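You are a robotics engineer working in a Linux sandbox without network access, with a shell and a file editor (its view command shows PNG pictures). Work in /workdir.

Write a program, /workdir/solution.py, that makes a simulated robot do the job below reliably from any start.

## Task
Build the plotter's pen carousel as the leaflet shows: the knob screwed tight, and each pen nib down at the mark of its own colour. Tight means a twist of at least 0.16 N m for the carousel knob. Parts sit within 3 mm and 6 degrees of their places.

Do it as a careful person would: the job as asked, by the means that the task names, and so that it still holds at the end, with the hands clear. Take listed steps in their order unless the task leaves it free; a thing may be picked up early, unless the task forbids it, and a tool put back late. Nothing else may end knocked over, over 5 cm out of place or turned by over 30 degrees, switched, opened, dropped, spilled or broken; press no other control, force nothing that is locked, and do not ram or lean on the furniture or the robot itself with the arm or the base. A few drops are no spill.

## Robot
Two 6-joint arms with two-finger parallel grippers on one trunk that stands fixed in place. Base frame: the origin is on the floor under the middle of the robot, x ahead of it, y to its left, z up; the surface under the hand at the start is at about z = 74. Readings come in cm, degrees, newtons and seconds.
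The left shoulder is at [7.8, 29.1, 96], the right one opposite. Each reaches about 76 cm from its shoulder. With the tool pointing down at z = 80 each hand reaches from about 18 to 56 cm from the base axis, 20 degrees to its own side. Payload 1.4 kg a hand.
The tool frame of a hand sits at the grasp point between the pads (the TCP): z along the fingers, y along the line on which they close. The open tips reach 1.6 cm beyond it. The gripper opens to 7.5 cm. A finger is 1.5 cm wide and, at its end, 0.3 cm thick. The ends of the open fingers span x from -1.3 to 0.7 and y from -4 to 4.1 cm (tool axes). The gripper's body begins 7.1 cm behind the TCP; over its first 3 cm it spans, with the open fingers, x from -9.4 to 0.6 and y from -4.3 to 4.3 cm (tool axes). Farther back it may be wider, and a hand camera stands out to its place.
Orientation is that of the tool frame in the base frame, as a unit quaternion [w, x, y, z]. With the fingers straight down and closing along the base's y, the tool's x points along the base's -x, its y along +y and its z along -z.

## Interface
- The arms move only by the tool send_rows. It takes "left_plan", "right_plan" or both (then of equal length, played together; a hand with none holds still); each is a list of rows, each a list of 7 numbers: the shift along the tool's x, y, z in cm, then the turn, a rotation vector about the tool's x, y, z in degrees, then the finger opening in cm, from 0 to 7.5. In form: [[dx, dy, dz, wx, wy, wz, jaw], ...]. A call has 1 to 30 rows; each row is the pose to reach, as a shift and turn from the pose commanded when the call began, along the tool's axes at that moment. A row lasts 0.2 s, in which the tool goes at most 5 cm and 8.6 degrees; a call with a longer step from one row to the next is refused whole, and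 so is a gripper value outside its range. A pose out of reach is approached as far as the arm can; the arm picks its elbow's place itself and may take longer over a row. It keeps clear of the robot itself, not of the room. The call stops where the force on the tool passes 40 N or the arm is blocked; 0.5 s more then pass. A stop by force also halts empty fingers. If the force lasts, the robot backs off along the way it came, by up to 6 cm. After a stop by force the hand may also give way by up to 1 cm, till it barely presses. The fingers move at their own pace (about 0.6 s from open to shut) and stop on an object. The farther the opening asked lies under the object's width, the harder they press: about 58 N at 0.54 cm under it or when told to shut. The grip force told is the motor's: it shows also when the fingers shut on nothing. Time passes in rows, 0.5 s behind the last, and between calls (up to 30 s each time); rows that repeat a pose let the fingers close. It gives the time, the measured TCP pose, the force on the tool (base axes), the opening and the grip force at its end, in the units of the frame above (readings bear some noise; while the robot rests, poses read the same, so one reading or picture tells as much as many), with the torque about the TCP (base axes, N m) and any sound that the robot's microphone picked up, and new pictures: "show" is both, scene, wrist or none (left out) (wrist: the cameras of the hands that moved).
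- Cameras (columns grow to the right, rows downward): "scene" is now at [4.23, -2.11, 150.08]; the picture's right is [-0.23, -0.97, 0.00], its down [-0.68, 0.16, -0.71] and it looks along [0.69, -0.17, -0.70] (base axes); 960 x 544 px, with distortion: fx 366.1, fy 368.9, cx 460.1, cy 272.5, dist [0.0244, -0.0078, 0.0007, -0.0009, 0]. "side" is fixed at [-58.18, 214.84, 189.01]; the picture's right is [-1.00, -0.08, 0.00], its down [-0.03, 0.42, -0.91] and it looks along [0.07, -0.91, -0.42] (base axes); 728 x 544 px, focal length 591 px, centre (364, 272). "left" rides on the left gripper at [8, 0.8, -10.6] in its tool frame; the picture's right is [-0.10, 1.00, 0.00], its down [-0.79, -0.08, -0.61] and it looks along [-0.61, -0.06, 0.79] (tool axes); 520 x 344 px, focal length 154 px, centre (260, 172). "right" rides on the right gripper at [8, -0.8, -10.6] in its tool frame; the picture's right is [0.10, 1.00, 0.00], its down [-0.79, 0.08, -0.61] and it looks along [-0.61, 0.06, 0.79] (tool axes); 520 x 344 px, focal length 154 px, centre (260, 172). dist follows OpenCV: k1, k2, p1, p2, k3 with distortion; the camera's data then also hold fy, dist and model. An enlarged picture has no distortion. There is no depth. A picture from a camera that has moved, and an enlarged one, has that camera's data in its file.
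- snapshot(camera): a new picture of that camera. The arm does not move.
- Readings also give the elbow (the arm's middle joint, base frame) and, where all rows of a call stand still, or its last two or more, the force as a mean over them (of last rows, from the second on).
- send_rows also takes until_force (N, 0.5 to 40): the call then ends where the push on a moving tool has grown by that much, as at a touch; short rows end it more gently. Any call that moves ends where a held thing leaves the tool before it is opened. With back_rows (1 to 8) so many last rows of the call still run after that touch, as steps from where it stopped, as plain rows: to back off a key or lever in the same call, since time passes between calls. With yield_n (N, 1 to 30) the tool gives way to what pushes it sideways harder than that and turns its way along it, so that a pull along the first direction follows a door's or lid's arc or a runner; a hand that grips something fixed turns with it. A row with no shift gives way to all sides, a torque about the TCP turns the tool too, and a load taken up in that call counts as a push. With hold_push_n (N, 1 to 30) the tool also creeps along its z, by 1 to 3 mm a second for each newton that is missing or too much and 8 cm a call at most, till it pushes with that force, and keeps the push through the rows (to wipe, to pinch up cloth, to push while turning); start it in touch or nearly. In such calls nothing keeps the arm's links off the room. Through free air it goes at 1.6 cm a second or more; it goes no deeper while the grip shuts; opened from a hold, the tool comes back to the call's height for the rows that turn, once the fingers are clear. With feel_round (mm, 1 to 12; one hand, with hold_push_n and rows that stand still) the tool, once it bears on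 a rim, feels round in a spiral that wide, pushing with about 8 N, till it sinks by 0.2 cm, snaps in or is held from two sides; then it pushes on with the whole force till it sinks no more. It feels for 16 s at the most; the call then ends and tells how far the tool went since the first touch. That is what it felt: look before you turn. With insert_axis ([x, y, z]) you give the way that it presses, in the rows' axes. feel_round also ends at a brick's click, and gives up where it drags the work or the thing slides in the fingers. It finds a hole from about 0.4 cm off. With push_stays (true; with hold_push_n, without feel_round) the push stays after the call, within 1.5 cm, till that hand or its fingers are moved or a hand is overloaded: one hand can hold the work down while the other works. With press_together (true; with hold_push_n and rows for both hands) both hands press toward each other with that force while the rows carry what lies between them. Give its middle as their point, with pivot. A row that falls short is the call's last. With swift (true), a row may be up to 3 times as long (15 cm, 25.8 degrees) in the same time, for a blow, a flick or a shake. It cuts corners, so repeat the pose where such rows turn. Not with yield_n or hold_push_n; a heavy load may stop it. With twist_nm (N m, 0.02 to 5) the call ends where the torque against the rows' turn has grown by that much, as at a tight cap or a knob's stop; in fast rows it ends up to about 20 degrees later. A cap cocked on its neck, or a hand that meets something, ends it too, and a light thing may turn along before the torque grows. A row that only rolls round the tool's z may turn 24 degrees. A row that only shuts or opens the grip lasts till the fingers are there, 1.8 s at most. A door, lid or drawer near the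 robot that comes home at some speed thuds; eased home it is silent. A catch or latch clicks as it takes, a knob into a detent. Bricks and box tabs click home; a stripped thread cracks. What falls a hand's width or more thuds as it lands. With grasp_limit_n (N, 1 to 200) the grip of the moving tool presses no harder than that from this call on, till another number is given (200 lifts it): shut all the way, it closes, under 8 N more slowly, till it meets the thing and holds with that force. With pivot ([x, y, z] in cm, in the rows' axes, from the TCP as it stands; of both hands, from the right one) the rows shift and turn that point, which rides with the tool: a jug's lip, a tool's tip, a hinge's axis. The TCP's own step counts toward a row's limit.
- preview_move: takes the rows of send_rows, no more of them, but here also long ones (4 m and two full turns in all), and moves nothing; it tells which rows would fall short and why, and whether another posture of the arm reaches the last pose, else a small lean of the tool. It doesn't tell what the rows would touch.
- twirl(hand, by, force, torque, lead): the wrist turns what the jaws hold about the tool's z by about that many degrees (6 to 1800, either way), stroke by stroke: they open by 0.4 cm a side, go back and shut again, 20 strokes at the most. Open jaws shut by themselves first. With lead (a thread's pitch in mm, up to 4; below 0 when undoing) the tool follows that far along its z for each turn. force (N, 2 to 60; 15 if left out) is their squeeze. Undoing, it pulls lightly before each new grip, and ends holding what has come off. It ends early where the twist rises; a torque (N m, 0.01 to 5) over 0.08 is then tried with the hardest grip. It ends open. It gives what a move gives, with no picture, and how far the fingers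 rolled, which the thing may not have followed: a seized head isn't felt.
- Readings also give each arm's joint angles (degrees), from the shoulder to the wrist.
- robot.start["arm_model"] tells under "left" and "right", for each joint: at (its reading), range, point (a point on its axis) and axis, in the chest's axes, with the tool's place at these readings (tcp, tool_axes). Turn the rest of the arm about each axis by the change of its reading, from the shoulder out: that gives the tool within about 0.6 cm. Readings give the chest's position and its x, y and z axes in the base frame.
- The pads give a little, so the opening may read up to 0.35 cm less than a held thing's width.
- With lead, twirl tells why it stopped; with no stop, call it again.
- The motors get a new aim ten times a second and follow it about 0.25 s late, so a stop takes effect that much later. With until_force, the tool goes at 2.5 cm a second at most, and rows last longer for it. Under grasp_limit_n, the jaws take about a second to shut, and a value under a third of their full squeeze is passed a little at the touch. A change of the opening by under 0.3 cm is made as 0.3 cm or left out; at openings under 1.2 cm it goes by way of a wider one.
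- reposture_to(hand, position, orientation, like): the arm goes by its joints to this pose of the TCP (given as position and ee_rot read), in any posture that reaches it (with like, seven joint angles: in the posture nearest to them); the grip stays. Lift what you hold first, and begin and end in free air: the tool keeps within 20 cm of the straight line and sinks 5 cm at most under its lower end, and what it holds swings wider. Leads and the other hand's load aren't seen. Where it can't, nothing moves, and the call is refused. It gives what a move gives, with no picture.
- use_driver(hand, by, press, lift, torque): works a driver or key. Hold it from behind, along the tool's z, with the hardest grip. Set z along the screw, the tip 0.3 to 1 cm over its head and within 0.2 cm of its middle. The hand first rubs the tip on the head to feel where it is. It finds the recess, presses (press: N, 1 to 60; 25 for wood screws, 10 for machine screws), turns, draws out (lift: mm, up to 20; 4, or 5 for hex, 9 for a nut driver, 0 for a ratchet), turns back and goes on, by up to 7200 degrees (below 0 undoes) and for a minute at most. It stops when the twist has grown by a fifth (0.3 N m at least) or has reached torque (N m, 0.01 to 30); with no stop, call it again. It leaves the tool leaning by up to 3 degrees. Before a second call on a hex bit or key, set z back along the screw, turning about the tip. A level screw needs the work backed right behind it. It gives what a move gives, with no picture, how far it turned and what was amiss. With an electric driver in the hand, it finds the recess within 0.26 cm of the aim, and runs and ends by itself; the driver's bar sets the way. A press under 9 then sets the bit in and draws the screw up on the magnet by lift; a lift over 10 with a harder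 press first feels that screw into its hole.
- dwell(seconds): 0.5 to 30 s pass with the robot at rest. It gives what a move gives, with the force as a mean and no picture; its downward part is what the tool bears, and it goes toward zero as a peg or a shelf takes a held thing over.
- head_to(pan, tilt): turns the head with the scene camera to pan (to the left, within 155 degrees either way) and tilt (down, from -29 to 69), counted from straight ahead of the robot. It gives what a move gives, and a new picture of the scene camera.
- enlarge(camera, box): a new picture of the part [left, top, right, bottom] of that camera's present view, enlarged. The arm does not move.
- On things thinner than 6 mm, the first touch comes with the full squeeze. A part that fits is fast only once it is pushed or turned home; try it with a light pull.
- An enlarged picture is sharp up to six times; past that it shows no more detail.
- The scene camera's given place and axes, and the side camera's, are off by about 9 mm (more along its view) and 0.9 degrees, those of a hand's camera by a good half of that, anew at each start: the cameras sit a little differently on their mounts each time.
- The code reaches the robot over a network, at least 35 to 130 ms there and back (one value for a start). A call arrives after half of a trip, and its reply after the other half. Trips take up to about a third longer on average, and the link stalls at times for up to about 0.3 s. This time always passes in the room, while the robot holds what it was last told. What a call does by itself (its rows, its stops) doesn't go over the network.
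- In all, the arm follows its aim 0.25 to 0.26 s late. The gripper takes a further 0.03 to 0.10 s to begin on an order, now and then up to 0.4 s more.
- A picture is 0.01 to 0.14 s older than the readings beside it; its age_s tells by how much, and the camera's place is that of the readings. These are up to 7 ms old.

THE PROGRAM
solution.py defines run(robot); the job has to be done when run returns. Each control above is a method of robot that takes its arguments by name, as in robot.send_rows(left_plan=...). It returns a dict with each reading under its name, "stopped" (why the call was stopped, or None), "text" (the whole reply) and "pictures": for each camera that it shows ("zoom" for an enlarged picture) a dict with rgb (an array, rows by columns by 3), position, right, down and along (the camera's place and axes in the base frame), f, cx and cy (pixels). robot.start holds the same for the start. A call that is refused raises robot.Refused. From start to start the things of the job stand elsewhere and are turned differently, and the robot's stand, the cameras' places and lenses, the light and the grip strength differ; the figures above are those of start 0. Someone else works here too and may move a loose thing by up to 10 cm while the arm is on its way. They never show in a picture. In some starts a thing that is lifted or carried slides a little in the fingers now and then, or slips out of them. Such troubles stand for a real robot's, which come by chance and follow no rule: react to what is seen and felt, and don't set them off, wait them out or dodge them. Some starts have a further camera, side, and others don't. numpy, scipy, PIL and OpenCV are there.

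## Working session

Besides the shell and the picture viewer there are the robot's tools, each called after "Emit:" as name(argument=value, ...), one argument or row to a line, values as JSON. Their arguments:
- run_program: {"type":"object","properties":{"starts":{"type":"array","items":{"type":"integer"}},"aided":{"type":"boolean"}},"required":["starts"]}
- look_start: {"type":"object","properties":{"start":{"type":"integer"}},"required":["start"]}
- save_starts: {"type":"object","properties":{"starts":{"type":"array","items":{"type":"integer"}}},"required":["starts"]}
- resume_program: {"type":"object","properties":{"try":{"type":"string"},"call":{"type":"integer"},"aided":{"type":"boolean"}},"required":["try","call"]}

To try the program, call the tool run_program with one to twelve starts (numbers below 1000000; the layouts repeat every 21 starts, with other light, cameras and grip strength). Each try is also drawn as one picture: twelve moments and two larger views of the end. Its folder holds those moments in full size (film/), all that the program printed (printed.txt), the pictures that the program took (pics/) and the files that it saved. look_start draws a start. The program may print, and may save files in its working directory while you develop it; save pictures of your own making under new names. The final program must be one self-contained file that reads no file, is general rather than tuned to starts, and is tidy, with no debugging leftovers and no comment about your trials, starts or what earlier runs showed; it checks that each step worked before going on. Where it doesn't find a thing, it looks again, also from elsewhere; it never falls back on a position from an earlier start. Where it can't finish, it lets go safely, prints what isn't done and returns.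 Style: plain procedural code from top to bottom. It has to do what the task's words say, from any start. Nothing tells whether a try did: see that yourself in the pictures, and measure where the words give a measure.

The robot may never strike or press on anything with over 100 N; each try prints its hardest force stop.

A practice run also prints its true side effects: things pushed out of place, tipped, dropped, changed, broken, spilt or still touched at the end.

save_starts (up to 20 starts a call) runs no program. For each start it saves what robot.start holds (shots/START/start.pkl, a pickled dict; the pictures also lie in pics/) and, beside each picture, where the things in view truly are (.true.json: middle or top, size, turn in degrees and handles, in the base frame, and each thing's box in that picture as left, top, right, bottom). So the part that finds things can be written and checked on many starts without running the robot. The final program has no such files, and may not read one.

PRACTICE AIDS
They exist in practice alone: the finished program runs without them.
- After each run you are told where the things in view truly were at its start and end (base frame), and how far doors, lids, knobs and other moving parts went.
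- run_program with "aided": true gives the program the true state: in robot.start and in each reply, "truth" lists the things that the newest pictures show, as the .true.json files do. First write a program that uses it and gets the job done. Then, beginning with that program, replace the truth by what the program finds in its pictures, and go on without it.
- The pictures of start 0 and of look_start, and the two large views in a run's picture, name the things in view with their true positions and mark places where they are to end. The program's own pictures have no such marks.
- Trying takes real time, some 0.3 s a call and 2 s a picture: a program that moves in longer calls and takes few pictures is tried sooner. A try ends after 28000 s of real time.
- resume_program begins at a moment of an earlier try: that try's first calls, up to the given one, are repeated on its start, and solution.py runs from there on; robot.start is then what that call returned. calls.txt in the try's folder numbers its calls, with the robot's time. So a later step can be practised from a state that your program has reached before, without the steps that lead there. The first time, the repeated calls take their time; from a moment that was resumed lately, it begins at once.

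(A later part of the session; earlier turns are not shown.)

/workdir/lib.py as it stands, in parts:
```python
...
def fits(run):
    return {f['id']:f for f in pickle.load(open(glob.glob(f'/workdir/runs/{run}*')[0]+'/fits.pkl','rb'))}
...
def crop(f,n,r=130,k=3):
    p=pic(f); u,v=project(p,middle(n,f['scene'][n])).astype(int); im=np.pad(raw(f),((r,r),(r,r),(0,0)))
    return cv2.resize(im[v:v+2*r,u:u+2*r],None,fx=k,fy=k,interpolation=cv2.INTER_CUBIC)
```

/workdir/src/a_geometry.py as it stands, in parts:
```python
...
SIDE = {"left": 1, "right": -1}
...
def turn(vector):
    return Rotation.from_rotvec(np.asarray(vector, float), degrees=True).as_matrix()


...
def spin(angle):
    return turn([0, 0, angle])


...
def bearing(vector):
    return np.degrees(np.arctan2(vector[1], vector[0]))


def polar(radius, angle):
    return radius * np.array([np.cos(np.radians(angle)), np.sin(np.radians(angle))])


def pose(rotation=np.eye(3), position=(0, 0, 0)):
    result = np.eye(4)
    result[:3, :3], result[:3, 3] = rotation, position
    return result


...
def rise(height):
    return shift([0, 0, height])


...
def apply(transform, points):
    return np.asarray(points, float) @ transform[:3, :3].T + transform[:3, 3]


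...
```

```bash
cd /workdir && cat src/d_job.py src/dev.py src/x2.py; cat lib.py; cat lg; cat build.sh
```

```text
# ----------------------------------------------------- taking and putting down

def wide(name):
    """The jaw's opening for going round a part."""
    return min(7.5, shape_of(name)["width"] + (1.6 if name in PENS else 2.6))


def lean_of(hold):
    """The tool's pitch at which a held part stands upright."""
    return np.degrees(np.arctan2(-hold[0, 2], -hold[2, 2]))


def plan_grasp(name, hands, lean):
    """The hand and its pose, in the part's frame, that take a part with the most room."""
    place, options = scene[name], []
    axis, point = place[:3, 2], apply(place, (0, 0, shape_of(name)["grip"]))
    floor = hull(name, place)[:, 2].min()
    for hand in hands:
        headings = outward(hand, point) + np.arange(-84, 85, 6)
        if name == "base":
            headings = bearing(place[:3, 0]) + np.arange(0, 360, 90)
        for heading in headings:
            for pitch in range(-30, 51, 5):
                rotation = pointing(heading, pitch)
                across = rotation[:, 1] - axis * (rotation[:, 1] @ axis)
                if norm(across) < .88:
                    continue
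                rotation = swing(rotation[:, 1], across / norm(across)) @ rotation
                goal = pose(rotation, point - rotation @ PAD)
                tips = apply(goal, np.vstack([finger_points(wide(name), side) for side in (-1, 1)]))
                goal = rise(max(0, floor + .2 - tips[:, 2].min())) @ goal
                if reachable(hand, goal) and reachable(hand, rise(7) @ goal):
                    aside = abs((heading - outward(hand, point) + 180) % 360 - 180)
                    merit = (min(room_for(hand, goal, wide(name), [name]), 2.2) - .004 * aside
                             - .015 * abs(lean_of(inv(goal) @ place) - lean))
                    options.append((merit, hand, inv(place) @ goal))
    if not options:
        raise RuntimeError(f"the {title(name)} is out of reach")
    return max(options, key=lambda option: option[0])[1:]


def take(name, hands, lean):
    """Grips a part and lifts it clear; gives the hand that holds it."""
    hand, grasp = plan_grasp(name, hands, lean)
    arm = arms[hand]
    park("left" if hand == "right" else "right")
    travel(hand, rise(6) @ scene[name] @ grasp, 7.5)
    for reach, height in ((2.2, 2.8), (.7, 0)):
        if name == "base":
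            sight_base(hand, reach)
        else:
            sight_part(hand, name, reach)
        if not height:
            settle(hand, rise(2.6) @ scene[name] @ grasp)
        settle(hand, rise(height) @ scene[name] @ grasp, jaw=wide(name), stride=1.5)
    set_jaw(hand, 0, grasp_limit_n=30)
    if abs(readings[hand + "_opening"] - shape_of(name)["width"]) > .55:
        raise RuntimeError(f"the fingers missed the {title(name)}")
    hold = inv(tool_pose(hand)) @ scene[name]
    arm.update(held=name, hold=shift([0, -apply(hold, (0, 0, shape_of(name)["grip"]))[1], 0]) @ hold)
    way = scene[name][:3, 2] * 4.6 if name in PENS and scene[name][2, 2] > .9 else UP * 2
    move(hand, shift(way) @ tool_pose(hand), stride=1)
    sight_part(hand, name, .8)
    return hand


def plan_put(hand, places, height):
    """Of several poses for the held part, the one that suits the arm best."""
    arm, options = arms[hand], []
    for place in places:
        goal = place @ inv(arm["hold"])
        if reachable(hand, goal) and reachable(hand, rise(height) @ goal):
            aside = abs((bearing(goal[:3, 1]) - 90 - outward(hand, place[:3, 3]) + 180) % 360 - 180)
            room = room_for(hand, goal, shape_of(arm["held"])["width"] + 1, [arm["held"], "base"])
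            options.append((min(room, 1.8) - .01 * aside, place))
    return max(options, key=lambda option: option[0])[1] if options else None


def all_round(position, step=6):
    return [pose(spin(angle), position) for angle in range(0, 360, step)]


def let_go(hand):
    """Opens the fingers a little and lifts them off what they held."""
    name, arms[hand]["held"] = arms[hand]["held"], None
    set_jaw(hand, shape_of(name)["width"] + 1.2)
    move(hand, rise(3.5) @ tool_pose(hand), stride=1.5)


def set_down(hand, place):
    """Stands the held part on the table."""
    arm = arms[hand]
    travel(hand, rise(2) @ place @ inv(arm["hold"]))
    sight_part(hand, arm["held"], .8)
    settle(hand, rise(1) @ place @ inv(arm["hold"]))
    glide(hand, [rise(-.5) @ place @ inv(arm["hold"])], stride=.3, until_force=8)
    let_go(hand)


def stage(hand):
    """Sets the held part down near the arm, so that it can be taken better: upright, or top outward."""
    arm, options = arms[hand], []
    name, hold = arm["held"], arm["hold"]
    spot = free_spot((33, 30 * SIDE[hand]), 6, [name])
    away = np.array([*polar(1, outward(hand, spot)), 0])
    for heading in outward(hand, spot) + np.arange(-110, 111, 10):
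        for pitch in [np.clip(lean_of(hold), -30, 47), *range(-30, 48, 7)]:
            place = pose(pointing(heading, pitch)) @ hold
            if place[2, 2] > .99:
                place = pose(swing(place[:3, 2], UP)) @ place
            place = shift(spot - (*middle(name, place)[:2], hull(name, place)[:, 2].min())) @ place
            goal, tilt = place @ inv(hold), between(place[:3, 2], UP)
            if reachable(hand, goal) and reachable(hand, rise(4) @ goal):
                stands = tilt < 30 and name not in PENS
                merit = 200 - tilt if stands else -abs(tilt - 90) - .3 * between(place[:3, 2], away)
                room = room_for(hand, goal, wide(name), [name])
                options.append((merit + 20 * min(room, 1.5) - .02 * abs(heading - outward(hand, spot)), place))
    place = max(options, key=lambda option: option[0])[1]
    set_down(hand, place)
    scene[name] = place
    if place[2, 2] < .999:
        survey([name])


# ------------------------------------------------------------------ the job

def bring_base():
    """Stands the base where both hands reach all of it."""
    spot = free_spot((35, -6), 8, ["base"])
    hand = take("base", HANDS, 25)
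    set_down(hand, plan_put(hand, all_round(spot), 2))
    sight_base(hand, 1.5)


def seat_of(name):
    """Where a part belongs in the base's frame, and how far above that it first meets the others."""
    if name in PENS:
        return (*CUPS[MARKS.index(name)], 1.5), 3.3
    return {"tube": ((0, 0, 1.4), 4.5), "disc": ((0, 0, 4.2), 1.7), "knob": ((0, 0, 6.0), 1.3)}[name]


def misfit(name, goal):
    """How far a part lies beside a pose, how far above it, and how far it leans from it."""
    away = scene[name][:3, 3] - goal[:3, 3]
    return norm(away[:2]), away[2], between(scene[name][:3, 2], goal[:3, 2])


def line_up(hand, seat, height):
    """Brings the held part exactly over its seat, by eye."""
    arm = arms[hand]
    for _ in range(6):
        settle(hand, rise(height) @ scene["base"] @ seat @ inv(arm["hold"]), stride=1.5)
        sight_base(hand, .6)
        sight_part(hand, arm["held"], .6)
        goal = rise(height) @ scene["base"] @ seat
        beside, above, lean = misfit(arm["held"], goal)
        if beside < .08 and abs(above) < .2 and lean < 1 and (
                arm["held"] != "disc" or gap(scene["disc"], goal)[1] < 1.2):
            return


def bring_over(hand):
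    """Carries the held part to just over its seat; gives the seat."""
    arm = arms[hand]
    position, entry = seat_of(arm["held"])
    clear = entry + (4.8 if arm["held"] in PENS else 2.8)
    places = [scene["base"] @ seat for seat in all_round(position, 90 if arm["held"] == "disc" else 6)]
    place = plan_put(hand, places, clear)
    if place is None:
        raise RuntimeError(f"the {title(arm['held'])} cannot be set in as it is held")
    seat = inv(scene["base"]) @ place
    travel(hand, rise(clear) @ place @ inv(arm["hold"]))
    sight_base(hand, 2)
    sight_part(hand, arm["held"], .8)
    settle(hand, rise(clear) @ scene["base"] @ seat @ inv(arm["hold"]))
    line_up(hand, seat, entry + .4)
    return seat


def lower(hand, seat, heights):
    """Lowers the held part by stages, and makes sure that it follows."""
    arm = arms[hand]
    for height in heights:
        goal = rise(height) @ scene["base"] @ seat
        glide(hand, [goal @ inv(arm["hold"])], stride=.5)
        sight_base(hand, .6)
        sight_part(hand, arm["held"], .6)


def fit_part(name):
    hand = take(name, HANDS, 20)
    seat = bring_over(hand)
    entry = seat_of(name)[1]
    lower(hand, seat, np.linspace(entry - .8, -.05, 2 if name == "disc" else 3))
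    let_go(hand)
    scene[name] = scene["base"] @ seat
    seated.append(name)


def begin(robot):
    state.update(robot=robot, lenses={})
    for record in (readings, arms, scene, seated):
        record.clear()
    readings.update(robot.start)
    for camera in ("scene",) + HANDS:
        shot = robot.start["pictures"][camera]
        state["lenses"][camera] = prepare(shot, camera_view(shot))
    for hand in HANDS:
        arms[hand] = {"mount": inv(read_pose(hand)) @ state["lenses"][hand]["view"], "jaw": 7.5,
                      "offset": np.zeros(3), "twist": np.eye(3), "held": None, "hold": None}


# ======================= development harness (not part of the final program)
import pickle, time, traceback
from PIL import Image
np.set_printoptions(precision=2, suppress=True, linewidth=200)
DEV = dict(n=0, pics=[], truth={}, calls=0)
TN = {'base': 'carousel base', 'disc': 'guide disc', 'tube': 'spacer tube', 'knob': 'carousel knob'}
def say(*a):
    print(*a, file=open('log.txt', 'a'))
_call = call
def call(control, **a):
    before = {h: read_pose(h) for h in HANDS}
    r = _call(control, **a); DEV['calls'] += 1
    for t in r.get('truth') or []: DEV['truth'][t['name']] = t
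    if control not in ('enlarge', 'head_to', 'snapshot'):
        for h in HANDS:
            if h + '_plan' in a or a.get('hand') == h:
                rows = a.get(h + '_plan'); T = tool_pose(h); e = ''
                if rows:
                    g = before[h] @ pose(turn(rows[-1][3:6]), rows[-1][:3])
                    e = f"n{len(rows)} d{g[:3,3]-before[h][:3,3]} err{read_pose(h)[:3,3]-g[:3,3]} {gap(g,read_pose(h))[1]:.1f}"
                say(f"  #{DEV['calls']} {r['clock']:.0f}s {h[0]}", T[:3, 3].round(1), e, 'F', np.round(r[h + '_wrist_force']), 'Tz', r[h + '_wrist_torque'][2], 'jaw', r[h + '_opening'], round(r[h + '_gripper_force']),
                    {k: v for k, v in a.items() if not k.endswith('_plan')} or '', r['stopped'] or '')
                if r['stopped'] or control != 'send_rows' or 'hold_push_n' in a or 'sound' in r['text'].lower() or 'hear' in r['text'].lower():
                    say('    TEXT', ' | '.join(l for l in r['text'].split('\n') if not l.startswith(('left_', 'right_', 'chest', 'head p', 'clock')))[:500])
    return r
_prepare = prepare
def prepare(shot, view):
    p = _prepare(shot, view); p['raw'] = {k: shot[k] for k in ('rgb', 'f', 'cx', 'cy')}; return p
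_locate = locate
def locate(picture, sc, names, guesses, reach, slack):
    ch, score = _locate(picture, sc, names, guesses, reach, slack); DEV['n'] += 1
    new = moved(sc, names, ch); n = names[0]; m = middle(n, new[n])
    t = DEV['truth'].get(TN.get(n, n + ' carousel pen'))
    say(f"  L{DEV['n']} {n} {score:.2f} g{len(guesses)} at", m, 'moved', m - middle(n, sc[n]), turn_vector(ch[:3, :3]).round(1), f"tilt {between(new[n][:3,2],UP):.1f}",
        f"true {t['centre']} y{t['yaw']} t{t['tilt']}" if t else '')
    im = picture['raw']['rgb'].copy()
    pts, px, nr = visible_edges(picture, new, names)
    if len(pts) > 3:
        off, w = nearest_edges(picture, px, nr, 1)
        for p, o, ww in zip(px, off, w): cv2.circle(im, (int((p[0]-.5)*16), int((p[1]-.5)*16)), 14, (0, 255, 0) if abs(o) < 1 and ww > .3 else (255, 0, 0), -1, cv2.LINE_AA, 4)
    Image.fromarray(im).save(f"L{DEV['n']:03d}_{n}.jpg", quality=80)
    if im.shape[1] < 600:
        DEV['pics'].append(dict(id=DEV['n'], png=cv2.imencode('.png', picture['raw']['rgb'])[1], shot={k: picture['raw'][k] for k in ('f', 'cx', 'cy')}, view=picture['view'], free=cv2.imencode('.png', picture['free'])[1], before=dict(sc), scene=new, names=names, score=score,
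                                seated=list(seated), held=[a['held'] for a in arms.values()], tools={h: tool_pose(h) for h in HANDS}))
    return ch, score
def traced(name):
    f = globals()[name]
    def g(*a, **k):
        say(f"{name}", *[x for x in a if isinstance(x, (str, int, float))]); r = f(*a, **k)
        if name == 'plan_grasp':
            T = scene[a[0]] @ r[1]; say('   ->', r[0], 'heading', round(bearing(T[:3, 1]) - 90), 'outward', round(outward(r[0], T[:3, 3])), 'lean', round(lean_of(inv(r[1]))), 'room', round(room_for(r[0], T, wide(a[0]), [a[0]]), 1))
        if name in ('calibrate_arm', 'bring_over'): say('   -> offset', arms[a[0]]['offset'], 'twist', turn_vector(arms[a[0]]['twist']))
        if name == 'take': H = arms[r]['hold']; say('   -> grip point', apply(H, (0, 0, shape_of(a[0])['grip'])), 'lean', round(lean_of(H), 1), 'side', round(np.degrees(H[1, 2]), 1))
        return r
    globals()[name] = g
for _n in TRACE: traced(_n)
_misfit = misfit
def misfit(name, goal):
    r = _misfit(name, goal); say('    misfit', name, np.array(r), 'turn', round(gap(scene[name], goal)[1], 1)); return r
_run = run
def run(robot):
    t0 = time.time()
    try: _run(robot)
    except Exception as e:
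        say(traceback.format_exc()); print('EXC', repr(e)[:200])
    say('real', round(time.time() - t0), 'cpu', round(time.process_time()))
    pickle.dump(DEV['pics'], open('fits.pkl', 'wb'))
TRACE='survey calibrate_camera calibrate_arm plan_grasp take set_down bring_over line_up lower let_go stage'.split()
def run(robot):
    begin(robot)
    survey(("base", "disc") + PENS + ("knob", "tube"))
    place_racks()
    seated.append("base")
    for hand in HANDS:
        calibrate_camera(hand)
        calibrate_arm(hand)
        park(hand)
    bring_base()
    for name in ("tube", "disc"):
        fit_part(name)
    for _ in range(4):
        hand = take("knob", HANDS, 0)
        if abs(lean_of(arms[hand]["hold"])) < 3: break
        stage(hand)
    arm = arms[hand]
    seat = bring_over(hand)
    def see():
        sight_base(hand, .6); sight_part(hand, "knob", .6); misfit("knob", scene["base"] @ seat); say('base yaw', bearing(scene['base'][:3,0]))
    glide(hand, [rise(-.3) @ scene["base"] @ seat @ inv(arm["hold"])], stride=.2, until_force=5)
    see()
    for i in range(6):
        r = call("twirl", hand=hand, by=[360,720][i>0], lead=1.25, force=15, torque=.22); arm['jaw']=r[hand+'_opening']
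        say({k:v for k,v in r.items() if not k.startswith(('left','right','chest','pic','truth','text','head'))})
        see()
    arm['held']=None; move(hand, rise(3)@tool_pose(hand), jaw=5)
    for hand in HANDS: park(hand)
import pickle,time,sys,glob
exec(open('/workdir/src/a_geometry.py').read()+open('/workdir/src/b_vision.py').read())
from PIL import Image
np.set_printoptions(precision=2,suppress=True,linewidth=200)
def fits(run):
    return {f['id']:f for f in pickle.load(open(glob.glob(f'/workdir/runs/{run}*')[0]+'/fits.pkl','rb'))}
def raw(f): return cv2.imdecode(f['png'],1)
def pic(f):
    p=prepare(dict(f['shot'],rgb=raw(f)),f['view']); p['free']=cv2.imdecode(f['free'],0); return p
def crop(f,n,r=130,k=3):
    p=pic(f); u,v=project(p,middle(n,f['scene'][n])).astype(int); im=np.pad(raw(f),((r,r),(r,r),(0,0)))
    return cv2.resize(im[v:v+2*r,u:u+2*r],None,fx=k,fy=k,interpolation=cv2.INTER_CUBIC)
#!/bin/bash
# lg run-glob start-pattern nlines [grep-filter]
f=$(ls -d /workdir/runs/$1*| head -1)/log.txt
sed -n "/$2/,\$p" $f | grep -E "${4:-.}" | head -${3:-60} | sed -E 's/ true \[[^]]*\]//; s/  */ /g; s/\[ /[/g; s/ \]/]/g; s/right joints allow[^|]*\| //; s/left joints allow[^|]*\| //' | cut -c1-${W:-190}
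#!/bin/bash
cd /workdir; cat src/a_geometry.py src/b_vision.py src/c_robot.py src/d_job.py "$@" > solution.py && python3 -c "import ast;exec(open('solution.py').read())"
```

```bash
cd /workdir; ls runs; ls runs/009*start3* | head -100 | tr '\n' ' '; cat fitparts.py | head -80
```

```text
002_start0
003_start0
004_start0
005_start0
006_start4
007_start1
007_start11
007_start13
007_start16
007_start3
007_start7
008_start4
008_start7
009_start3
009_start4
L001_base.jpg L002_disc.jpg L003_red.jpg L004_black.jpg L005_black.jpg L006_yellow.jpg L007_orange.jpg L008_blue.jpg L009_green.jpg L010_pink.jpg L011_pink.jpg L012_pink.jpg L013_purple.jpg L014_knob.jpg L015_knob.jpg L016_knob.jpg L017_knob.jpg L018_knob.jpg L019_knob.jpg L020_tube.jpg L021_tube.jpg L022_fingers.jpg L023_base.jpg L024_fingers.jpg L025_base.jpg L026_base.jpg L027_base.jpg L028_base.jpg L029_base.jpg L030_base.jpg L031_tube.jpg L032_tube.jpg L033_tube.jpg L034_base.jpg L035_tube.jpg L036_base.jpg L037_tube.jpg L038_base.jpg L039_tube.jpg L040_base.jpg L041_tube.jpg L042_base.jpg L043_tube.jpg L044_disc.jpg L045_disc.jpg L046_disc.jpg L047_base.jpg L048_disc.jpg L049_base.jpg L050_disc.jpg L051_base.jpg L052_disc.jpg L053_base.jpg L054_disc.jpg L055_knob.jpg L056_knob.jpg L057_knob.jpg L058_knob.jpg L059_knob.jpg L060_knob.jpg L061_knob.jpg L062_knob.jpg L063_knob.jpg L064_knob.jpg L065_knob.jpg L066_knob.jpg L067_knob.jpg L068_knob.jpg L069_knob.jpg L070_knob.jpg L071_knob.jpg L072_knob.jpg L073_knob.jpg L074_knob.jpg L075_knob.jpg L076_knob.jpg L077_knob.jpg L078_knob.jpg L079_knob.jpg L080_knob.jpg L081_base.jpg L082_knob.jpg L083_knob.jpg L084_base.jpg L085_knob.jpg L086_knob.jpg L087_base.jpg L088_knob.jpg L089_knob.jpg L090_base.jpg L091_knob.jpg L092_knob.jpg L093_base.jpg L094_knob.jpg L095_knob.jpg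 L096_base.jpg L097_knob.jpg L098_knob.jpg L099_base.jpg L100_knob.jpg from eng import *
from PIL import Image
import sys
LOG,PP=pickle.load(open('runs/006_start4/log.pkl','rb'))
cc=pickle.load(open('camcorr.pkl','rb'))
def tube(g,eye):
    ro,ri,h,rt=g
    return [circle(ri,h,40),circle(rt,h,40),circle(ro,0.05,40),circle(ri,0,30)]+flanks(ro,.1,ro,h-.1,eye,12), lambda r,z,x,y:(r>ri+.02)&(r<ro-.02)&(z<h-.1)&(z>0)
def knob(g,eye):
    rw,rt,h,hw,rn,rh=g
    return [circle(rt,h,40),circle(rh,h,24),circle(rw,hw,40),circle(rn,0,30),circle(rw,h-.15,40)]+flanks(rw,hw,rw,h-.15,eye,8)+flanks(rn,0,rn,hw,eye,8), lambda r,z,x,y:((r<rw-.03)&(z>hw+.02)&(z<h-.17))|((r<rn-.02)&(z>0)&(z<h-.02))|((r<rt-.03)&(z>hw+.02)&(z<h-.02))
def pen(g,eye):
    rc,h,zc,rf,z1,z0,rt=g
    return [circle(rt,h,24),circle(rc,zc,24),circle(rf,z1,24),circle(rf,z0,24)]+flanks(rc,z1,rc,h-.15,eye,14), lambda r,z,x,y:((r<rc-.02)&(z<h-.1))|((r<rf-.02)&(z<z1-.02)&(z>z0))
def disc(g,eye):
    R,t,rc,rh,rb,h,s,pa=g; L=[circle(R,t,70),circle(R,0,70),circle(rb,h,30),circle(rb,t,30)]+flanks(rb,t,rb,h,eye,5)
    for k in range(8):
        a=np.radians(22.5+45*k); c=rc*np.array([np.cos(a),np.sin(a)]); L+=[circle(rh,t,14,c),circle(rh,0,14,c)]
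    cs=[s*2**.5*np.array([np.cos(np.radians(pa+45+90*k)),np.sin(np.radians(pa+45+90*k))]) for k in range(4)]
    L+=[line([*cs[k],h],[*cs[k-1],h],8) for k in range(4)]
    def ins(r,z,x,y):
        b=np.arctan2(y,x)%(np.pi/4)-np.pi/8
        return ((r<R-.02)&(z<t-.02)&(z>0)&(np.hypot(r*np.cos(b)-rc,r*np.sin(b))>rh+.02))|((r<rb-.02)&(z<h-.02))
    return L,ins
M=dict(tube=(tube,[1.7,1.48,2.8,1.66],[.1,.1,.001,.1],'tube'),knob=(knob,[1.52,1.4,2.4,1.1,1.0,.42],[.1,.1,.001,.3,.2,.1],'knob'),
 red=(pen,[.58,6.6,4.1,.85,3.6,3.3,.48],[.05,.001,.3,.05,.2,.001,.1],'red carousel pen'),disc=(disc,[5.45,.5,4.4,.64,1.7,1.8,1.04,0],[.001,.2,.1,.1,.2,.1,.1,3],'guide disc'))
outs=[]
for n,(fn,g0,gs,tn) in M.items():
    keys=['h_'+n]+[f'w_{n}{k}' for k in range(3)]; pics=[PP[k] for k in keys]; g0=np.array(g0); NG=len(g0)
    def mk(c,d,g,vis):
        t=[t for t in c['state']['truth'] if tn in t['name'] and 'board' not in t['name']][0]
        p=np.array([*t['centre'][:2],t['foot_top_z'][0]]); Rb=rm([0,0,t['yaw']]); Rc=camR(c)@rm(d[:3]); pc=c['position']+d[3:6]
        eye=Rb.T@(pc-p); L,ins=fn(g,eye); P,T=cat(L); Mx=Rc.T@Rb
        v=~hidden(P,eye,lambda Q:ins(np.hypot(Q[...,0],Q[...,1]),Q[...,2],Q[...,0],Q[...,1])) if vis else None
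        return (P-eye)@Mx.T,T@Mx.T,v
    D=[]
    for k,c in zip(keys,pics):
        d0=cc['h_base'] if k[0]=='h' else np.zeros(6)
        C=[]
        for ro in(-4,0,4):
          for dz in((-1.5,-.75,0,.75,1.5) if k[0]=='w' else (0,)):
            dd=d0+np.array([0,0,ro*(k[0]=='w'),*((lambda v:v/np.linalg.norm(v))(c['along']+c['right']*(260-c['cx'])/c['f']+c['down']*(172-c['cy'])/c['f'])*dz)])
            for it in range(2):
                s,sh=coarse(c,*mk(c,dd,g0,True),110 if it==0 else 15)
                P=mk(c,dd,g0,False)[0]; z=P[:,2].mean()
                dd=dd-np.array([0,0,0,*((c['right']*sh[0]+c['down']*sh[1])*z/c['f'])])
            C.append((s,dd))
        d=max(C,key=lambda b:b[0])[1]
        d,sc,_=fit([c],lambda x,k,vis:mk(c,x,g0,vis),d,[5,5,5,2,2,2] if k[0]=='w' else [.05,.05,.05,.2,.2,.2]); D.append(d)
    x=np.hstack([g0]+D); sd=np.hstack([gs,[.05,.05,.05,.2,.2,.2]]+[[5,5,5,2,2,2]]*3)
    x,sc,e=fit(pics,lambda x,k,vis:mk(pics[k],x[NG+6*k:NG+6+6*k],x[:NG],vis),x,sd,(4,3,3,2,2,1.5,1,1))
    print(n,x[:NG].round(3).tolist(),sc); print(x[NG:].reshape(-1,6))
    for c in pics[:3]:
        im=draw(c); m=(c['dbg'][0].mean(0)*2).astype(int); r=250; im=np.pad(im,((r,r),(r,r),(0,0)))
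        outs.append(cv2.resize(im[m[1]:m[1]+2*r,m[0]:m[0]+2*r],(330,330),interpolation=cv2.INTER_AREA))
Image.fromarray(np.hstack([np.vstack(outs[i:i+3]) for i in range(0,12,3)])).save('pics/a.png')
```

```bash
cd /workdir && W=170 ./lg 009_start3 'plan_grasp knob' 70
```

```text
plan_grasp knob 0
 -> right heading -62 outward -27 lean 100 room 3.7
 #109 146s l [19.3 51.1 100.1] n22 d[-15.96 57.47 16.15] err[0.26 0.07 0.12] 0.6 F [-1. -2. -1.] Tz 0.0 jaw 4.84 0 
 #110 149s r [63. -58.7 82.6] n17 d[43.92 -7.62 -17.12] err[0.1 -0.02 -0.2] 0.3 F [0. -1. 0.] Tz 0.03 jaw 7.5 0 
 L55 knob 0.35 g5 at [63.13 -58.61 76.03] moved [0.12 -0.14 0.22] [-2. 0.3 2.1] tilt 61.9 y84.0 t64
 L56 knob 0.34 g65 at [63.15 -58.62 76.02] moved [0.13 -0.15 0.21] [-4.6 6.3 -0.8] tilt 61.9 y84.0 t64
 #113 152s r [63. -58.8 80.1] n3 d[0.03 -0.09 -2.77] err[-0.01 -0.02 0.24] 0.2 F [3. -2. -0.] Tz 0.01 jaw 5.7 0 
 #114 152s r [63. -58.8 79.9] n2 d[0.01 0.02 -0.24] err[-0.02 0.01 0.] 0.2 F [0. 0. 1.] Tz 0.01 jaw 5.7 0 
 L57 knob 0.31 g1 at [63.12 -58.6 75.87] moved [-0.01 0. -0.16] [-0.7 -0.3 0.] tilt 61.2 y84.0 t64
 L58 knob 0.41 g65 at [63.17 -58.67 75.85] moved [0.03 -0.06 -0.18] [0. 7.5 -2.4] tilt 65.1 y84.0 t64
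 #117 154s r [63. -58.8 79.3] n3 d[0.18 -0.07 -0.37] err[-0.17 0.06 -0.23] 1.0 F [-1. 1. -0.] Tz 0.03 jaw 5.7 0 
 #118 155s r [62.8 -58.7 79.5] n2 d[0.17 -0.06 0.23] err[-0.35 0.12 0.] 0.7 F [2. -1. -1.] Tz 0.01 jaw 5.7 0 
 #119 156s r [63.1 -58.8 79.7] n2 d[0.35 -0.12 -0.] err[-0.07 0.05 0.24] 1.1 F [-2. 0. 1.] Tz -0.01 jaw 5.7 0 
 #120 157s r [62.9 -58.9 77.6] n3 d[0.07 -0.05 -2.84] err[-0.3 -0.03 0.74] 0.1 F [-1. 0. 0.] Tz 0.05 jaw 5.7 0 
 #121 158s r [62.9 -58.6 76.5] n2 d[0.3 0.03 -0.74] err[-0.29 0.21 -0.4] 0.3 F [2. -0. -0.] Tz 0.01 jaw 5.7 0 
 #122 159s r [62.9 -58.6 76.5] n2 d[0.29 -0.21 0.4] err[-0.3 0.21 -0.42] 0.3 F [2. -1. -0.] Tz 0.02 jaw 5.7 0 
 #123 161s r [62.8 -58.6 76.5] n3 d[0. 0. 0.] err[-0.03 -0.03 0.03] 0.5 F [-0. 1. 1.] Tz 0.0 jaw 3.01 26 {'grasp_limit_n': 30} 
 #124 162s r [62.8 -58.7 78.3] n3 d[0. 0. 2.] err[-0.03 -0.01 -0.19] 0.4 F [0. 0. 0.] Tz -0.01 jaw 3.01 26 
 L59 knob 0.55 g3 at [63.02 -59.03 77.71] moved [0.1 -0.23 0.07] [-0.9 -0.9 -0.9] tilt 63.6 y104.0 t64
 -> grip point [-0.72 -0.02 0.85] lean 98.9 side -1.1
stage right
set_down right
 #126 164s r [62.8 -58.7 78.3] n4 d[-0. 0. 8.92] err[0.01 0. -8.89] 0.0 F [1. 0. -1.] Tz -0.01 jaw 3.01 26 
 #127 168s r [32.7 -29.8 78.5] n19 d[-29.96 28.66 -0.11] err[-0.1 0.17 0.29] 0.6 F [0. 1. 1.] Tz -0.01 jaw 3.0 31 
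 L60 knob 0.58 g3 at [32.92 -29.84 77.78] moved [0.01 -0. -0.02] [-0. -1.4 0.4] tilt 85.1 y120.0 t84
 #129 169s r [32.8 -30.1 77.2] n2 d[0.1 -0.16 -1.27] err[-0. -0.15 0.] 0.7 F [-0. 1. 0.] Tz -0.02 jaw 3.0 32 
 #130 171s r [32.9 -29.9 76.2] n7 d[0. 0.15 -1.5] err[0.02 0.12 0.43] 0.3 F [1. -1. 2.] Tz -0.01 jaw 3.0 31 {'until_force': 8} stopped in row 7 (right hand): the force on
 TEXT stopped in row 7 (right hand): the force on the tool changed by as much as was asked; the commanded pose now lies on the row's line, as far along as the tool got
let_go right
 #131 173s r [32.9 -29.9 76.2] n3 d[0. 0. 0.] err[0. 0. 0.01] 0.0 F [-0. 1. 0.] Tz 0.01 jaw 4.28 0 
 #132 174s r [32.9 -29.9 79.6] n4 d[0. -0. 3.5] err[-0.01 -0.05 -0.11] 0.1 F [0. -0. -0.] Tz -0.01 jaw 4.28 0 
survey
 #133 177s r [19.1 -50.9 100.] n12 d[-13.85 -21.08 20.42] err[0.07 0.07 0.05] 0.4 F [1. 2. -0.] Tz 0.01 jaw 4.28 0 
 L61 knob 0.42 g40 at [33.24 -29.45 76.2] moved [-0.6 0.38 0.2] [1. 85.5 -1.] tilt 85.5 y89.0 t90
 L62 knob 0.17 g40 at [29.97 37.19 74.36] moved [-1.94 0.68 -1.64] [-55. 21.2 0.9] tilt 58.9 y89.0 t90
 L63 knob 0.17 g40 at [50.12 41.3 74.29] moved [-1.76 3.33 -1.71] [-64.9 -64.3 -0.5] tilt 91.4 y89.0 t90
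 L64 knob 0.13 g40 at [57.19 33.74 76.08] moved [0.24 -0.49 0.08] [8.8 -19.3 -0.3] tilt 21.2 y89.0 t90
 L65 knob 0.18 g40 at [69.92 -29.62 75.8] moved [-0.61 0.15 -0.2] [-8.7 -16.9 0.2] tilt 19.0 y89.0 t90
 L66 knob 0.20 g40 at [33.89 -1.33 75.39] moved [-1.35 -1.57 -0.61] [78.5 30.3 -2.] tilt 84.1 y89.0 t90
take knob 0
plan_grasp knob 0
 -> right heading -2 outward 1 lean 54 room 3.0
 #142 185s r [34.6 -29.5 82.6] n14 d[15.47 21.31 -17.31] err[0.03 0.13 -0.12] 0.4 F [1. 0. 0.] Tz 0.03 jaw 7.49 0 
 L67 knob 0.45 g5 at [33. -29.85 75.64] moved [-0.38 -0.26 -0.26] [-0. 1.2 0.9] tilt 85.7 y89.0 t90
 #144 187s r [34. -29.9 79.3] n4 d[-0.39 -0.38 -3.36] err[-0.16 -0.03 0.02] 0.3 F [1. 1. -2.] Tz -0.04 jaw 5.73 0 
 #145 188s r [34.3 -29.9 79.3] n2 d[0.16 0.03 -0.02] err[0.08 -0.07 0.05] 0.3 F [-1. -1. 1.] Tz -0.04 jaw 5.73 0 
 L68 knob 0.43 g1 at [33.07 -29.94 75.62] moved [0.07 -0.09 -0.02] [-0. -1.2 0.2] tilt 84.5 y89.0 t90
 #147 189s r [34.2 -30. 79.2] n2 d[-0.03 -0.01 -0.24] err[-0.06 0. 0.11] 0.5 F [2. 1. 0.] Tz 0.02 jaw 5.73 0 
 #148 190s r [34.4 -29.9 76.6] n3 d[0.06 -0. -2.71] err[0.12 0.07 0.1] 0.4 F [0. 1. 1.] Tz -0.05 jaw 5.73 0 
 #149 191s r [34.3 -30. 76.4] n2 d[-0.12 -0.07 -0.1] err[0.07 -0.05 -0.1] 0.3 F [-1. 0. -0.] Tz -0.04 jaw 5.73 0 
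 #150 193s r [34.3 -30. 76.3] n3 d[0. 0. 0.] err[-0.01 0. -0.03] 0.2 F [-0. 0. -0.] Tz -0.02 jaw 2.95 31 {'grasp_limit_n': 30} 
 #151 194s r [34.2 -30. 78.1] n3 d[0. 0. 2.] err[-0.11 -0.02 -0.25] 0.1 F [0. -0. -1.] Tz 0.01 jaw 2.95 31 
 L69 knob 0.42 g3 at [32.96 -30.02 77.26] moved [0. -0.02 -0.11] [0. -2.2 -0.8] tilt 82.2 y89.0 t90
 -> grip point [0.08 -0.03 0.9] lean 52.5 side -0.7
stage right
set_down right
 #153 196s r [34.2 -30. 79.6] n2 d[0. 0. 1.5] err[-0. 0.02 -0.01] 0.2 F [0. 0. -0.] Tz -0.03 jaw 2.95 31 
 #154 201s r [32.4 -29.6 78.7] n20 d[-1.68 0.47 -1.08] err[-0.15 -0.07 0.2] 0.6 F [1. -1. 2.] Tz 0.06 jaw 2.95 31 
 L70 knob 0.45 g3 at [32.83 -30.05 77.44] moved [-0. 0.01 0.07] [-0.9 0.1 0.] tilt 1.3 y126.0 t8
 #156 202s r [32.6 -29.7 77.6] n2 d[0.15 0.03 -1.26] err[0.11 -0.08 0.16] 0.2 F [-0. 1. 0.] Tz 0.0 jaw 2.95 31 
 #157 203s r [32.6 -29.5 77.5] n2 d[-0.11 0.08 -0.16] err[0.06 0.06 0.01] 0.5 F [-0. 0. 0.] Tz 0.02 jaw 2.95 31 
 #158 204s r [32.6 -29.6 76.7] n7 d[-0.06 -0.06 -1.51] err[0.05 -0.04 0.78] 0.4 F [-1. 0. 0.] Tz 0.0 jaw 2.95 31 {'until_force': 8} stopped in row 5 (right hand): the for
 TEXT stopped in row 5 (right hand): the force on the tool changed by as much as was asked; the commanded pose now lies on the row's line, as far along as the tool got
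let_go right
 #159 206s r [32.6 -29.5 76.7] n3 d[0. 0. 0.] err[0.05 0.12 0.01] 0.5 F [0. -0. -0.] Tz -0.02 jaw 4.35 0 
 #160 207s r [32.5 -29.5 80.1] n4 d[-0. 0. 3.5] err[-0.12 0.01 -0.14] 0.2 F [-0. -1. -1.] Tz 0.02 jaw 4.35 0 
take knob 0
plan_grasp knob 0
 -> right heading 0 outward 0 lean 0 room 6.6
 #161 211s r [33.1 -30. 82.9] n14 d[0.51 -0.51 2.7] err[0.13 0.02 0.12] 0.5 F [-0. 0. 1.] Tz -0.02 jaw 7.5 0 
```

```bash
cd /workdir && ls runs/009_start3 | grep -v '^L'; sed -n 120,130p runs/009_start3/calls.txt | cut -c1-900; head -c 1500 runs/009_start3/printed.txt
```

```text
calls.txt
film
film.png
fits.pkl
log.txt
pics
printed.txt
solution.py
120 157.0 s send_rows
121 158.0 s send_rows
122 158.7 s send_rows
123 161.1 s send_rows
124 162.2 s send_rows
125 162.3 s enlarge
126 163.7 s send_rows
127 168.1 s send_rows
128 168.2 s enlarge
129 169.2 s send_rows
130 171.3 s send_rows
```

```bash
cd /workdir && cat > solution.py <<'E'
import numpy as np
from scipy.spatial.transform import Rotation
def run(robot):
    r=robot.start
    w,x,y,z=r['right_ee_rot']; R=Rotation.from_quat([x,y,z,w]).as_matrix()
    print(r['right_position'], r['right_joint angles'])
    rows=[[*(R.T@[0,0,h]).tolist(),0,0,0,0] for h in (2.23,6.69,8.92,8.92)]
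    print(robot.preview_move(right_plan=rows)['text'])
    print(robot.send_rows(right_plan=rows)['text'])
E
```

```text
(no output)
```

Emit:
resume_program(
  try="009_start3",
  call=124,
)

```text
start 3: the program ran to its end; ended at 163 s after 2 calls; force stops 0; side effects: pc knob is still touched; picture: runs/010_start3/film.png
truly, at the start (base frame, cm): carousel base middle [52.8, -20.5, 77.6], turned -79.0 degrees; spacer tube middle [55.7, -38.9, 76.2], turned -16.0 degrees; guide disc middle [59.5, 4.0, 75.7], turned -56.0 degrees; black carousel pen middle [46.7, 5.7, 79.2], turned -82.0 degrees; red carousel pen middle [46.3, -44.9, 79.2], turned -91.0 degrees; orange carousel pen middle [46.1, -53.7, 79.2], turned -91.0 degrees; yellow carousel pen middle [45.5, 14.4, 79.2], turned -82.0 degrees; green carousel pen middle [47.3, 1.3, 79.2], turned -82.0 degrees; blue carousel pen middle [46.3, -40.5, 79.2], turned -91.0 degrees; purple carousel pen middle [46.1, 10.0, 79.2], turned -82.0 degrees; pink carousel pen middle [46.2, -49.3, 79.2], turned -91.0 degrees; carousel knob middle [63.3, -58.3, 75.4], turned 84.0 degrees; carousel disc board middle [52.7, 8.7, 76.6], turned -82.0 degrees; carousel knob board middle [52.6, -47.2, 76.6], turned -91.0 degrees; small yellow t-shirt middle [34.7, 40.8, 77.5], its own corners (two of the hem, then the upper outer ends) [[26.9, 40.1, 74.5], [34.1, 41.1, 74.5], [39.7, 30.7, 74.5], [29.3, 48.3, 74.5]], the middle of its top edge [43.2, 38.4, 74.9], 21% lying open; shirt tote middle [45.2, 39.5, 77.0], turned -90.0 degrees
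truly, at the end (base frame, cm): carousel base middle [35.0, -6.4, 77.6], turned -48.0 degrees; spacer tube middle [35.1, -6.3, 76.8], turned 33.0 degrees; guide disc middle [35.0, -6.3, 79.1], turned -48.0 degrees; black carousel pen middle [46.7, 5.7, 79.2], turned -82.0 degrees; red carousel pen middle [46.3, -44.9, 79.2], turned -91.0 degrees; yellow carousel pen middle [45.5, 14.4, 79.2], turned -82.0 degrees; green carousel pen middle [47.3, 1.3, 79.2], turned -82.0 degrees; blue carousel pen middle [46.3, -40.5, 79.2], turned -91.0 degrees; purple carousel pen middle [46.1, 10.0, 79.2], turned -82.0 degrees; pink carousel pen middle [46.2, -49.3, 79.2], turned -91.0 degrees; carousel knob middle [62.8, -58.5, 77.2], turned 104.0 degrees; carousel knob board middle [52.6, -47.2, 76.6], turned -91.0 degrees; small yellow t-shirt middle [34.7, 40.8, 77.5], its own corners (two of the hem, then the upper outer ends) [[26.9, 40.1, 74.5], [34.1, 41.1, 74.5], [39.7, 30.7, 74.5], [29.3, 48.3, 74.5]], the middle of its top edge [43.2, 38.4, 74.9], 21% lying open; shirt tote middle [45.2, 39.5, 77.0], turned -90.0 degrees; heat vinyl roll middle [104.3, -61.3, 70.3], turned -119.0 degrees; heat vinyl roll middle [104.3, -54.0, 70.3], turned -112.0 degrees
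[62.85, -58.34, 78.67] [-23.8, 84.2, 0.0, 14.9, 47.6, 108.6, 33.5]
right hand would fall short: row 1, 2, 3, 4 (row 1: the arm is stretched; short by 1.2 cm and 0.0 degrees; no clear posture reaches the last pose from here; it does with the tool turned by [-6.0, -13.0, 6.0] degrees about the base axes)
clock: 163.0
left_position: [19.07, 50.65, 100.98]
left_ee_rot: [0.097, -0.451, 0.887, 0.037]
left_wrist_force: [0.3, -0.6, 0.0]
left_wrist_torque: [-0.01, -0.04, 0.01]
left_opening: 4.84
left_gripper_force: 0.1
left_joint angles: [-58.4, -7.0, 0.0, 103.4, 71.7, 87.8, -4.3]
left_elbow: [5.41, 28.99, 122.19]
right_position: [62.86, -58.34, 78.69]
right_ee_rot: [0.295, 0.494, 0.807, -0.13]
right_wrist_force: [0.1, 0.3, -1.0]
right_wrist_torque: [-0.01, 0.01, 0.01]
right_opening: 3.01
right_gripper_force: 25.6
right_joint angles: [-23.8, 84.2, 0.0, 14.9, 47.6, 108.6, 33.5]
right_elbow: [31.9, -41.41, 98.69]
right hand out of reach, approached as far as the arm can: row 1 (row 1: the arm is stretched; short by 2.0 cm and 0.0 degrees)
right joints allow a turn about the tool's z of: [80.0, 0.0]
chest position: [-0.01, -0.02, 96.0]
chest axes: [[1.0, 0.0, 0.0], [0.0, 1.0, 0.0], [0.0, 0.0, 1.0]]
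head pan, tilt: [-11.9, 58.9]
```

```bash
cd /workdir && cat kin.py; cat > /tmp/t.py <<'E'
exec(open('/workdir/src/a_geometry.py').read()+open('/workdir/src/b_vision.py').read()+open('/workdir/src/c_robot.py').read())
def info(hand,goal):
    wrist = apply(goal, (-4.4, 0, -16.63)) - (6, 30 * SIDE[hand], 96)
    local = spin(-bearing(wrist)) @ goal[:3, :3]
    pitch = np.degrees(np.arctan2(local[0, 2], local[2, 2])) % 360
    local = turn([0, -pitch, 0]) @ local
    sway = np.degrees(np.arctan2(-local[1, 2], local[2, 2]))
    roll = bearing((turn([-sway, 0, 0]) @ local)[:, 0])
    up, out = np.array([wrist[2], norm(wrist[:2]) - 2]) - polar(7.4, pitch)
    span = np.hypot(up, out)
    bend = np.degrees(np.arccos(np.clip((span ** 2 - 26.4 ** 2 - 25.22 ** 2) / (2 * 26.4 * 25.22), -1, 1)))
    shoulder = bearing((up, out)) - bearing((26.4, 0) + polar(25.22, bend))
    flex = pitch - shoulder - bend - 13.76
    print(np.round([bearing(wrist),span,bend,shoulder,flex,sway,roll],1))
T=pose(Rotation.from_quat([0.494, 0.807, -0.13,0.295]).as_matrix(),[62.86, -58.34, 78.69])
for h in (-2,0,2,5,7): info('right',rise(h)@T)
E
python3 /tmp/t.py; python3 - <<'E'
import pickle
s=pickle.load(open('/workdir/shots/0/start.pkl','rb'))
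for j in s['arm_model']['right']['joints'] if 'joints' in s['arm_model']['right'] else s['arm_model']['right'].items(): print(j)
E
```

```text
import numpy as np, pickle
from scipy.spatial.transform import Rotation as Rot
def rotv(v): return Rot.from_rotvec(v).as_matrix()
def fk(m,q):
    R=np.eye(3); t=np.zeros(3)
    for i in range(7):
        a=np.array(m['axis'][i]); 
        if not a.any(): continue
        a=a/np.linalg.norm(a); p=np.array(m['point'][i])
        r=rotv(a*np.radians(q[i]-m['at'][i]))
        t=t+R@(p-r@p); R=R@r
    return R@np.array(m['tcp'])+t, R@np.array(m['tool_axes']).T
if __name__=='__main__':
    np.set_printoptions(precision=3,suppress=True)
    for s in (0,5,16):
      d=pickle.load(open(f'shots/{s}/start.pkl','rb'))
      for h in ('left','right'):
        m=d['arm_model'][h]
        q=[0,0,0,0,0,90,0]
        R=np.eye(3); t=np.zeros(3)
        print(s,h, m['at'], m['range'])
        for i in range(7):
            a=np.array(m['axis'][i]); 
            if not a.any(): continue
            p=np.array(m['point'][i])
            print('   ',i,R@p+t,R@a)
            r=rotv(a*np.radians(q[i]-m['at'][i]))
            t=t+R@(p-r@p); R=R@r
        print(*fk(m,q))

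def Rz(a):
    c,s=np.cos(np.radians(a)),np.sin(np.radians(a)); return np.array([[c,-s,0],[s,c,0],[0,0,1.]])
def Ry(a):
    c,s=np.cos(np.radians(a)),np.sin(np.radians(a)); return np.array([[c,0,s],[0,1,0],[-s,0,c]])
def Rx(a):
    c,s=np.cos(np.radians(a)),np.sin(np.radians(a)); return np.array([[1,0,0],[0,c,-s],[0,s,c]])
def tool(psi,phi,lean=0):
    return Rz(psi)@Rx(lean)@Ry(180-phi)
def ik(hand,p,R):
    sh=np.array([6,30. if hand=='left' else -30.,96])
    w=p-R@np.array([4.4,0,16.63])-sh
    yaw=np.degrees(np.arctan2(w[1],w[0]))
    L=Rz(-yaw)@R
    pitch=np.degrees(np.arctan2(L[0,2],L[2,2]))%360
    M=Ry(-pitch)@L
    j5=np.degrees(np.arctan2(-M[1,2],M[2,2]))
    N=Rx(-j5)@M
    j6=np.degrees(np.arctan2(N[1,0],N[0,0]))
    r=np.hypot(w[0],w[1])-2-7.4*np.sin(np.radians(pitch)); z=w[2]-7.4*np.cos(np.radians(pitch))
    d=np.hypot(r,z); a,b=26.4,25.22
    c=(d*d-a*a-b*b)/(2*a*b)
    e=np.degrees(np.arccos(np.clip(c,-1,1)))
    j2=np.degrees(np.arctan2(r,z)-np.arctan2(b*np.sin(np.radians(e)),a+b*np.cos(np.radians(e))))
    j3=e+13.76
    j4=pitch-j2-j3
    return np.array([yaw,j2,j3,j4,j5,j6]), a+b-d
def ok(hand,p,R,m=3,ms=0.7):
    q,slack=ik(hand,p,R)
    return slack>ms and q[2]<175-m and abs(q[3])<88-m and abs(q[4])<88-m and abs(q[5])<118-m and -88<q[1]<118
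[-23.8  51.4   9.5  82.4  41.1  18.6  33.5]
[-23.8  51.6   4.   82.8  46.1  18.6  33.5]
[-23.8  51.8   0.   82.6  50.4  18.6  33.5]
[-23.8  52.3   0.   79.3  53.6  18.6  33.5]
[-23.8  52.7   0.   77.2  55.7  18.6  33.5]
('at', [-24.6, 5.12, 0.0, 102.02, 72.57, 90.54, -24.34])
('range', [[-148.0, 173.0], [-88.0, 118.0], [0.0, 0.0], [2.0, 175.0], [-88.0, 88.0], [2.0, 178.0], [-118.0, 118.0]])
('point', [[6.0, -30.0, -4.09], [7.82, -30.83, 0.0], [7.82, -30.83, 0.0], [9.96, -31.81, 26.29], [32.85, -42.29, 24.81], [36.48, -43.96, 17.43], [32.89, -42.35, 13.88]])
('axis', [[0.0, 0.0, 1.0], [0.4163, 0.9092, 0.0], [0.0, 0.0, 0.0], [0.4163, 0.9092, 0.0], [0.4163, 0.9092, 0.0], [-0.9092, 0.4163, -0.0051], [0.0007, -0.0107, -0.9999]])
('slides', [False, False, False, False, False, False, False])
('tcp', [28.5, -42.47, 0.78])
('tool_axes', [[-1.0, 0.0047, -0.0007], [0.0047, 0.9999, -0.0107], [0.0007, -0.0107, -0.9999]])
```

```bash
cd /workdir && cat > /tmp/k.py <<'E'
exec(open('/workdir/lib.py').read())
out=[]
for run in ('009_start3','009_start4'):
    F=fits(run)
    ks=[f for f in F.values() if f['names'][0]=='knob']
    print(run,[(f['id'],round(f['score'],2),f['held']) for f in ks])
for run,ids in (('009_start3',(57,59,60,68,69,70,72,76)),('009_start4',None)):
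    F=fits(run)
    if ids is None: ids=[f['id'] for f in F.values() if f['names'][0]=='knob'][:16:2]
    for i in ids:
        f=F[i]; im=crop(f,'knob',110,2)
        cv2.putText(im,str(i),(5,20),0,.7,(255,0,0),2); out.append(cv2.resize(im,(380,380),interpolation=cv2.INTER_AREA))
Image.fromarray(np.vstack([np.hstack(out[i:i+4]) for i in range(0,16,4)])).save('/workdir/pics/a.png')
E
python3 /tmp/k.py
```

```text
009_start3 [(55, np.float64(0.35), [None, None]), (56, np.float64(0.34), [None, None]), (57, np.float64(0.31), [None, None]), (58, np.float64(0.41), [None, None]), (59, np.float64(0.55), [None, 'knob']), (60, np.float64(0.58), [None, 'knob']), (67, np.float64(0.45), [None, None]), (68, np.float64(0.43), [None, None]), (69, np.float64(0.42), [None, 'knob']), (70, np.float64(0.45), [None, 'knob']), (71, np.float64(0.48), [None, None]), (72, np.float64(0.44), [None, None]), (73, np.float64(0.39), [None, 'knob']), (74, np.float64(0.39), [None, 'knob']), (75, np.float64(0.34), [None, 'knob']), (76, np.float64(0.39), [None, 'knob']), (77, np.float64(0.51), [None, None]), (78, np.float64(0.45), [None, None]), (79, np.float64(0.32), [None, 'knob']), (80, np.float64(0.37), [None, 'knob']), (82, np.float64(0.36), [None, 'knob']), (83, np.float64(0.4), [None, 'knob']), (85, np.float64(0.34), [None, 'knob']), (86, np.float64(0.4), [None, 'knob']), (88, np.float64(0.34), [None, 'knob']), (89, np.float64(0.43), [None, 'knob']), (91, np.float64(0.32), [None, 'knob']), (92, np.float64(0.41), [None, 'knob']), (94, np.float64(0.32), [None, 'knob']), (95, np.float64(0.42), [None, 'knob']), (97, np.float64(0.33), [None, 'knob']), (98, np.float64(0.42), [None, 'knob']), (100, np.float64(0.37), [None, 'knob']), (101, np.float64(0.45), [None, 'knob']), (103, np.float64(0.38), [None,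 'knob']), (104, np.float64(0.46), [None, 'knob']), (106, np.float64(0.43), [None, 'knob']), (108, np.float64(0.43), [None, 'knob']), (110, np.float64(0.43), [None, 'knob']), (112, np.float64(0.43), [None, 'knob']), (114, np.float64(0.39), [None, 'knob']), (115, np.float64(0.41), [None, 'knob'])]
009_start4 [(55, np.float64(0.48), [None, None]), (56, np.float64(0.42), [None, None]), (57, np.float64(0.34), [None, 'knob']), (58, np.float64(0.34), [None, 'knob']), (59, np.float64(0.33), [None, 'knob']), (60, np.float64(0.38), [None, 'knob']), (61, np.float64(0.46), [None, None]), (62, np.float64(0.38), [None, None]), (63, np.float64(0.44), [None, None]), (64, np.float64(0.34), [None, 'knob']), (65, np.float64(0.37), [None, 'knob']), (67, np.float64(0.44), [None, 'knob']), (69, np.float64(0.43), [None, 'knob']), (71, np.float64(0.43), [None, 'knob']), (73, np.float64(0.43), [None, 'knob']), (75, np.float64(0.4), [None, 'knob']), (77, np.float64(0.41), [None, 'knob']), (79, np.float64(0.19), [None, 'knob']), (80, np.float64(0.35), [None, 'knob']), (82, np.float64(0.31), [None, 'knob']), (83, np.float64(0.36), [None, 'knob']), (85, np.float64(0.09), [None, 'knob']), (86, np.float64(0.17), [None, 'knob'])]
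```

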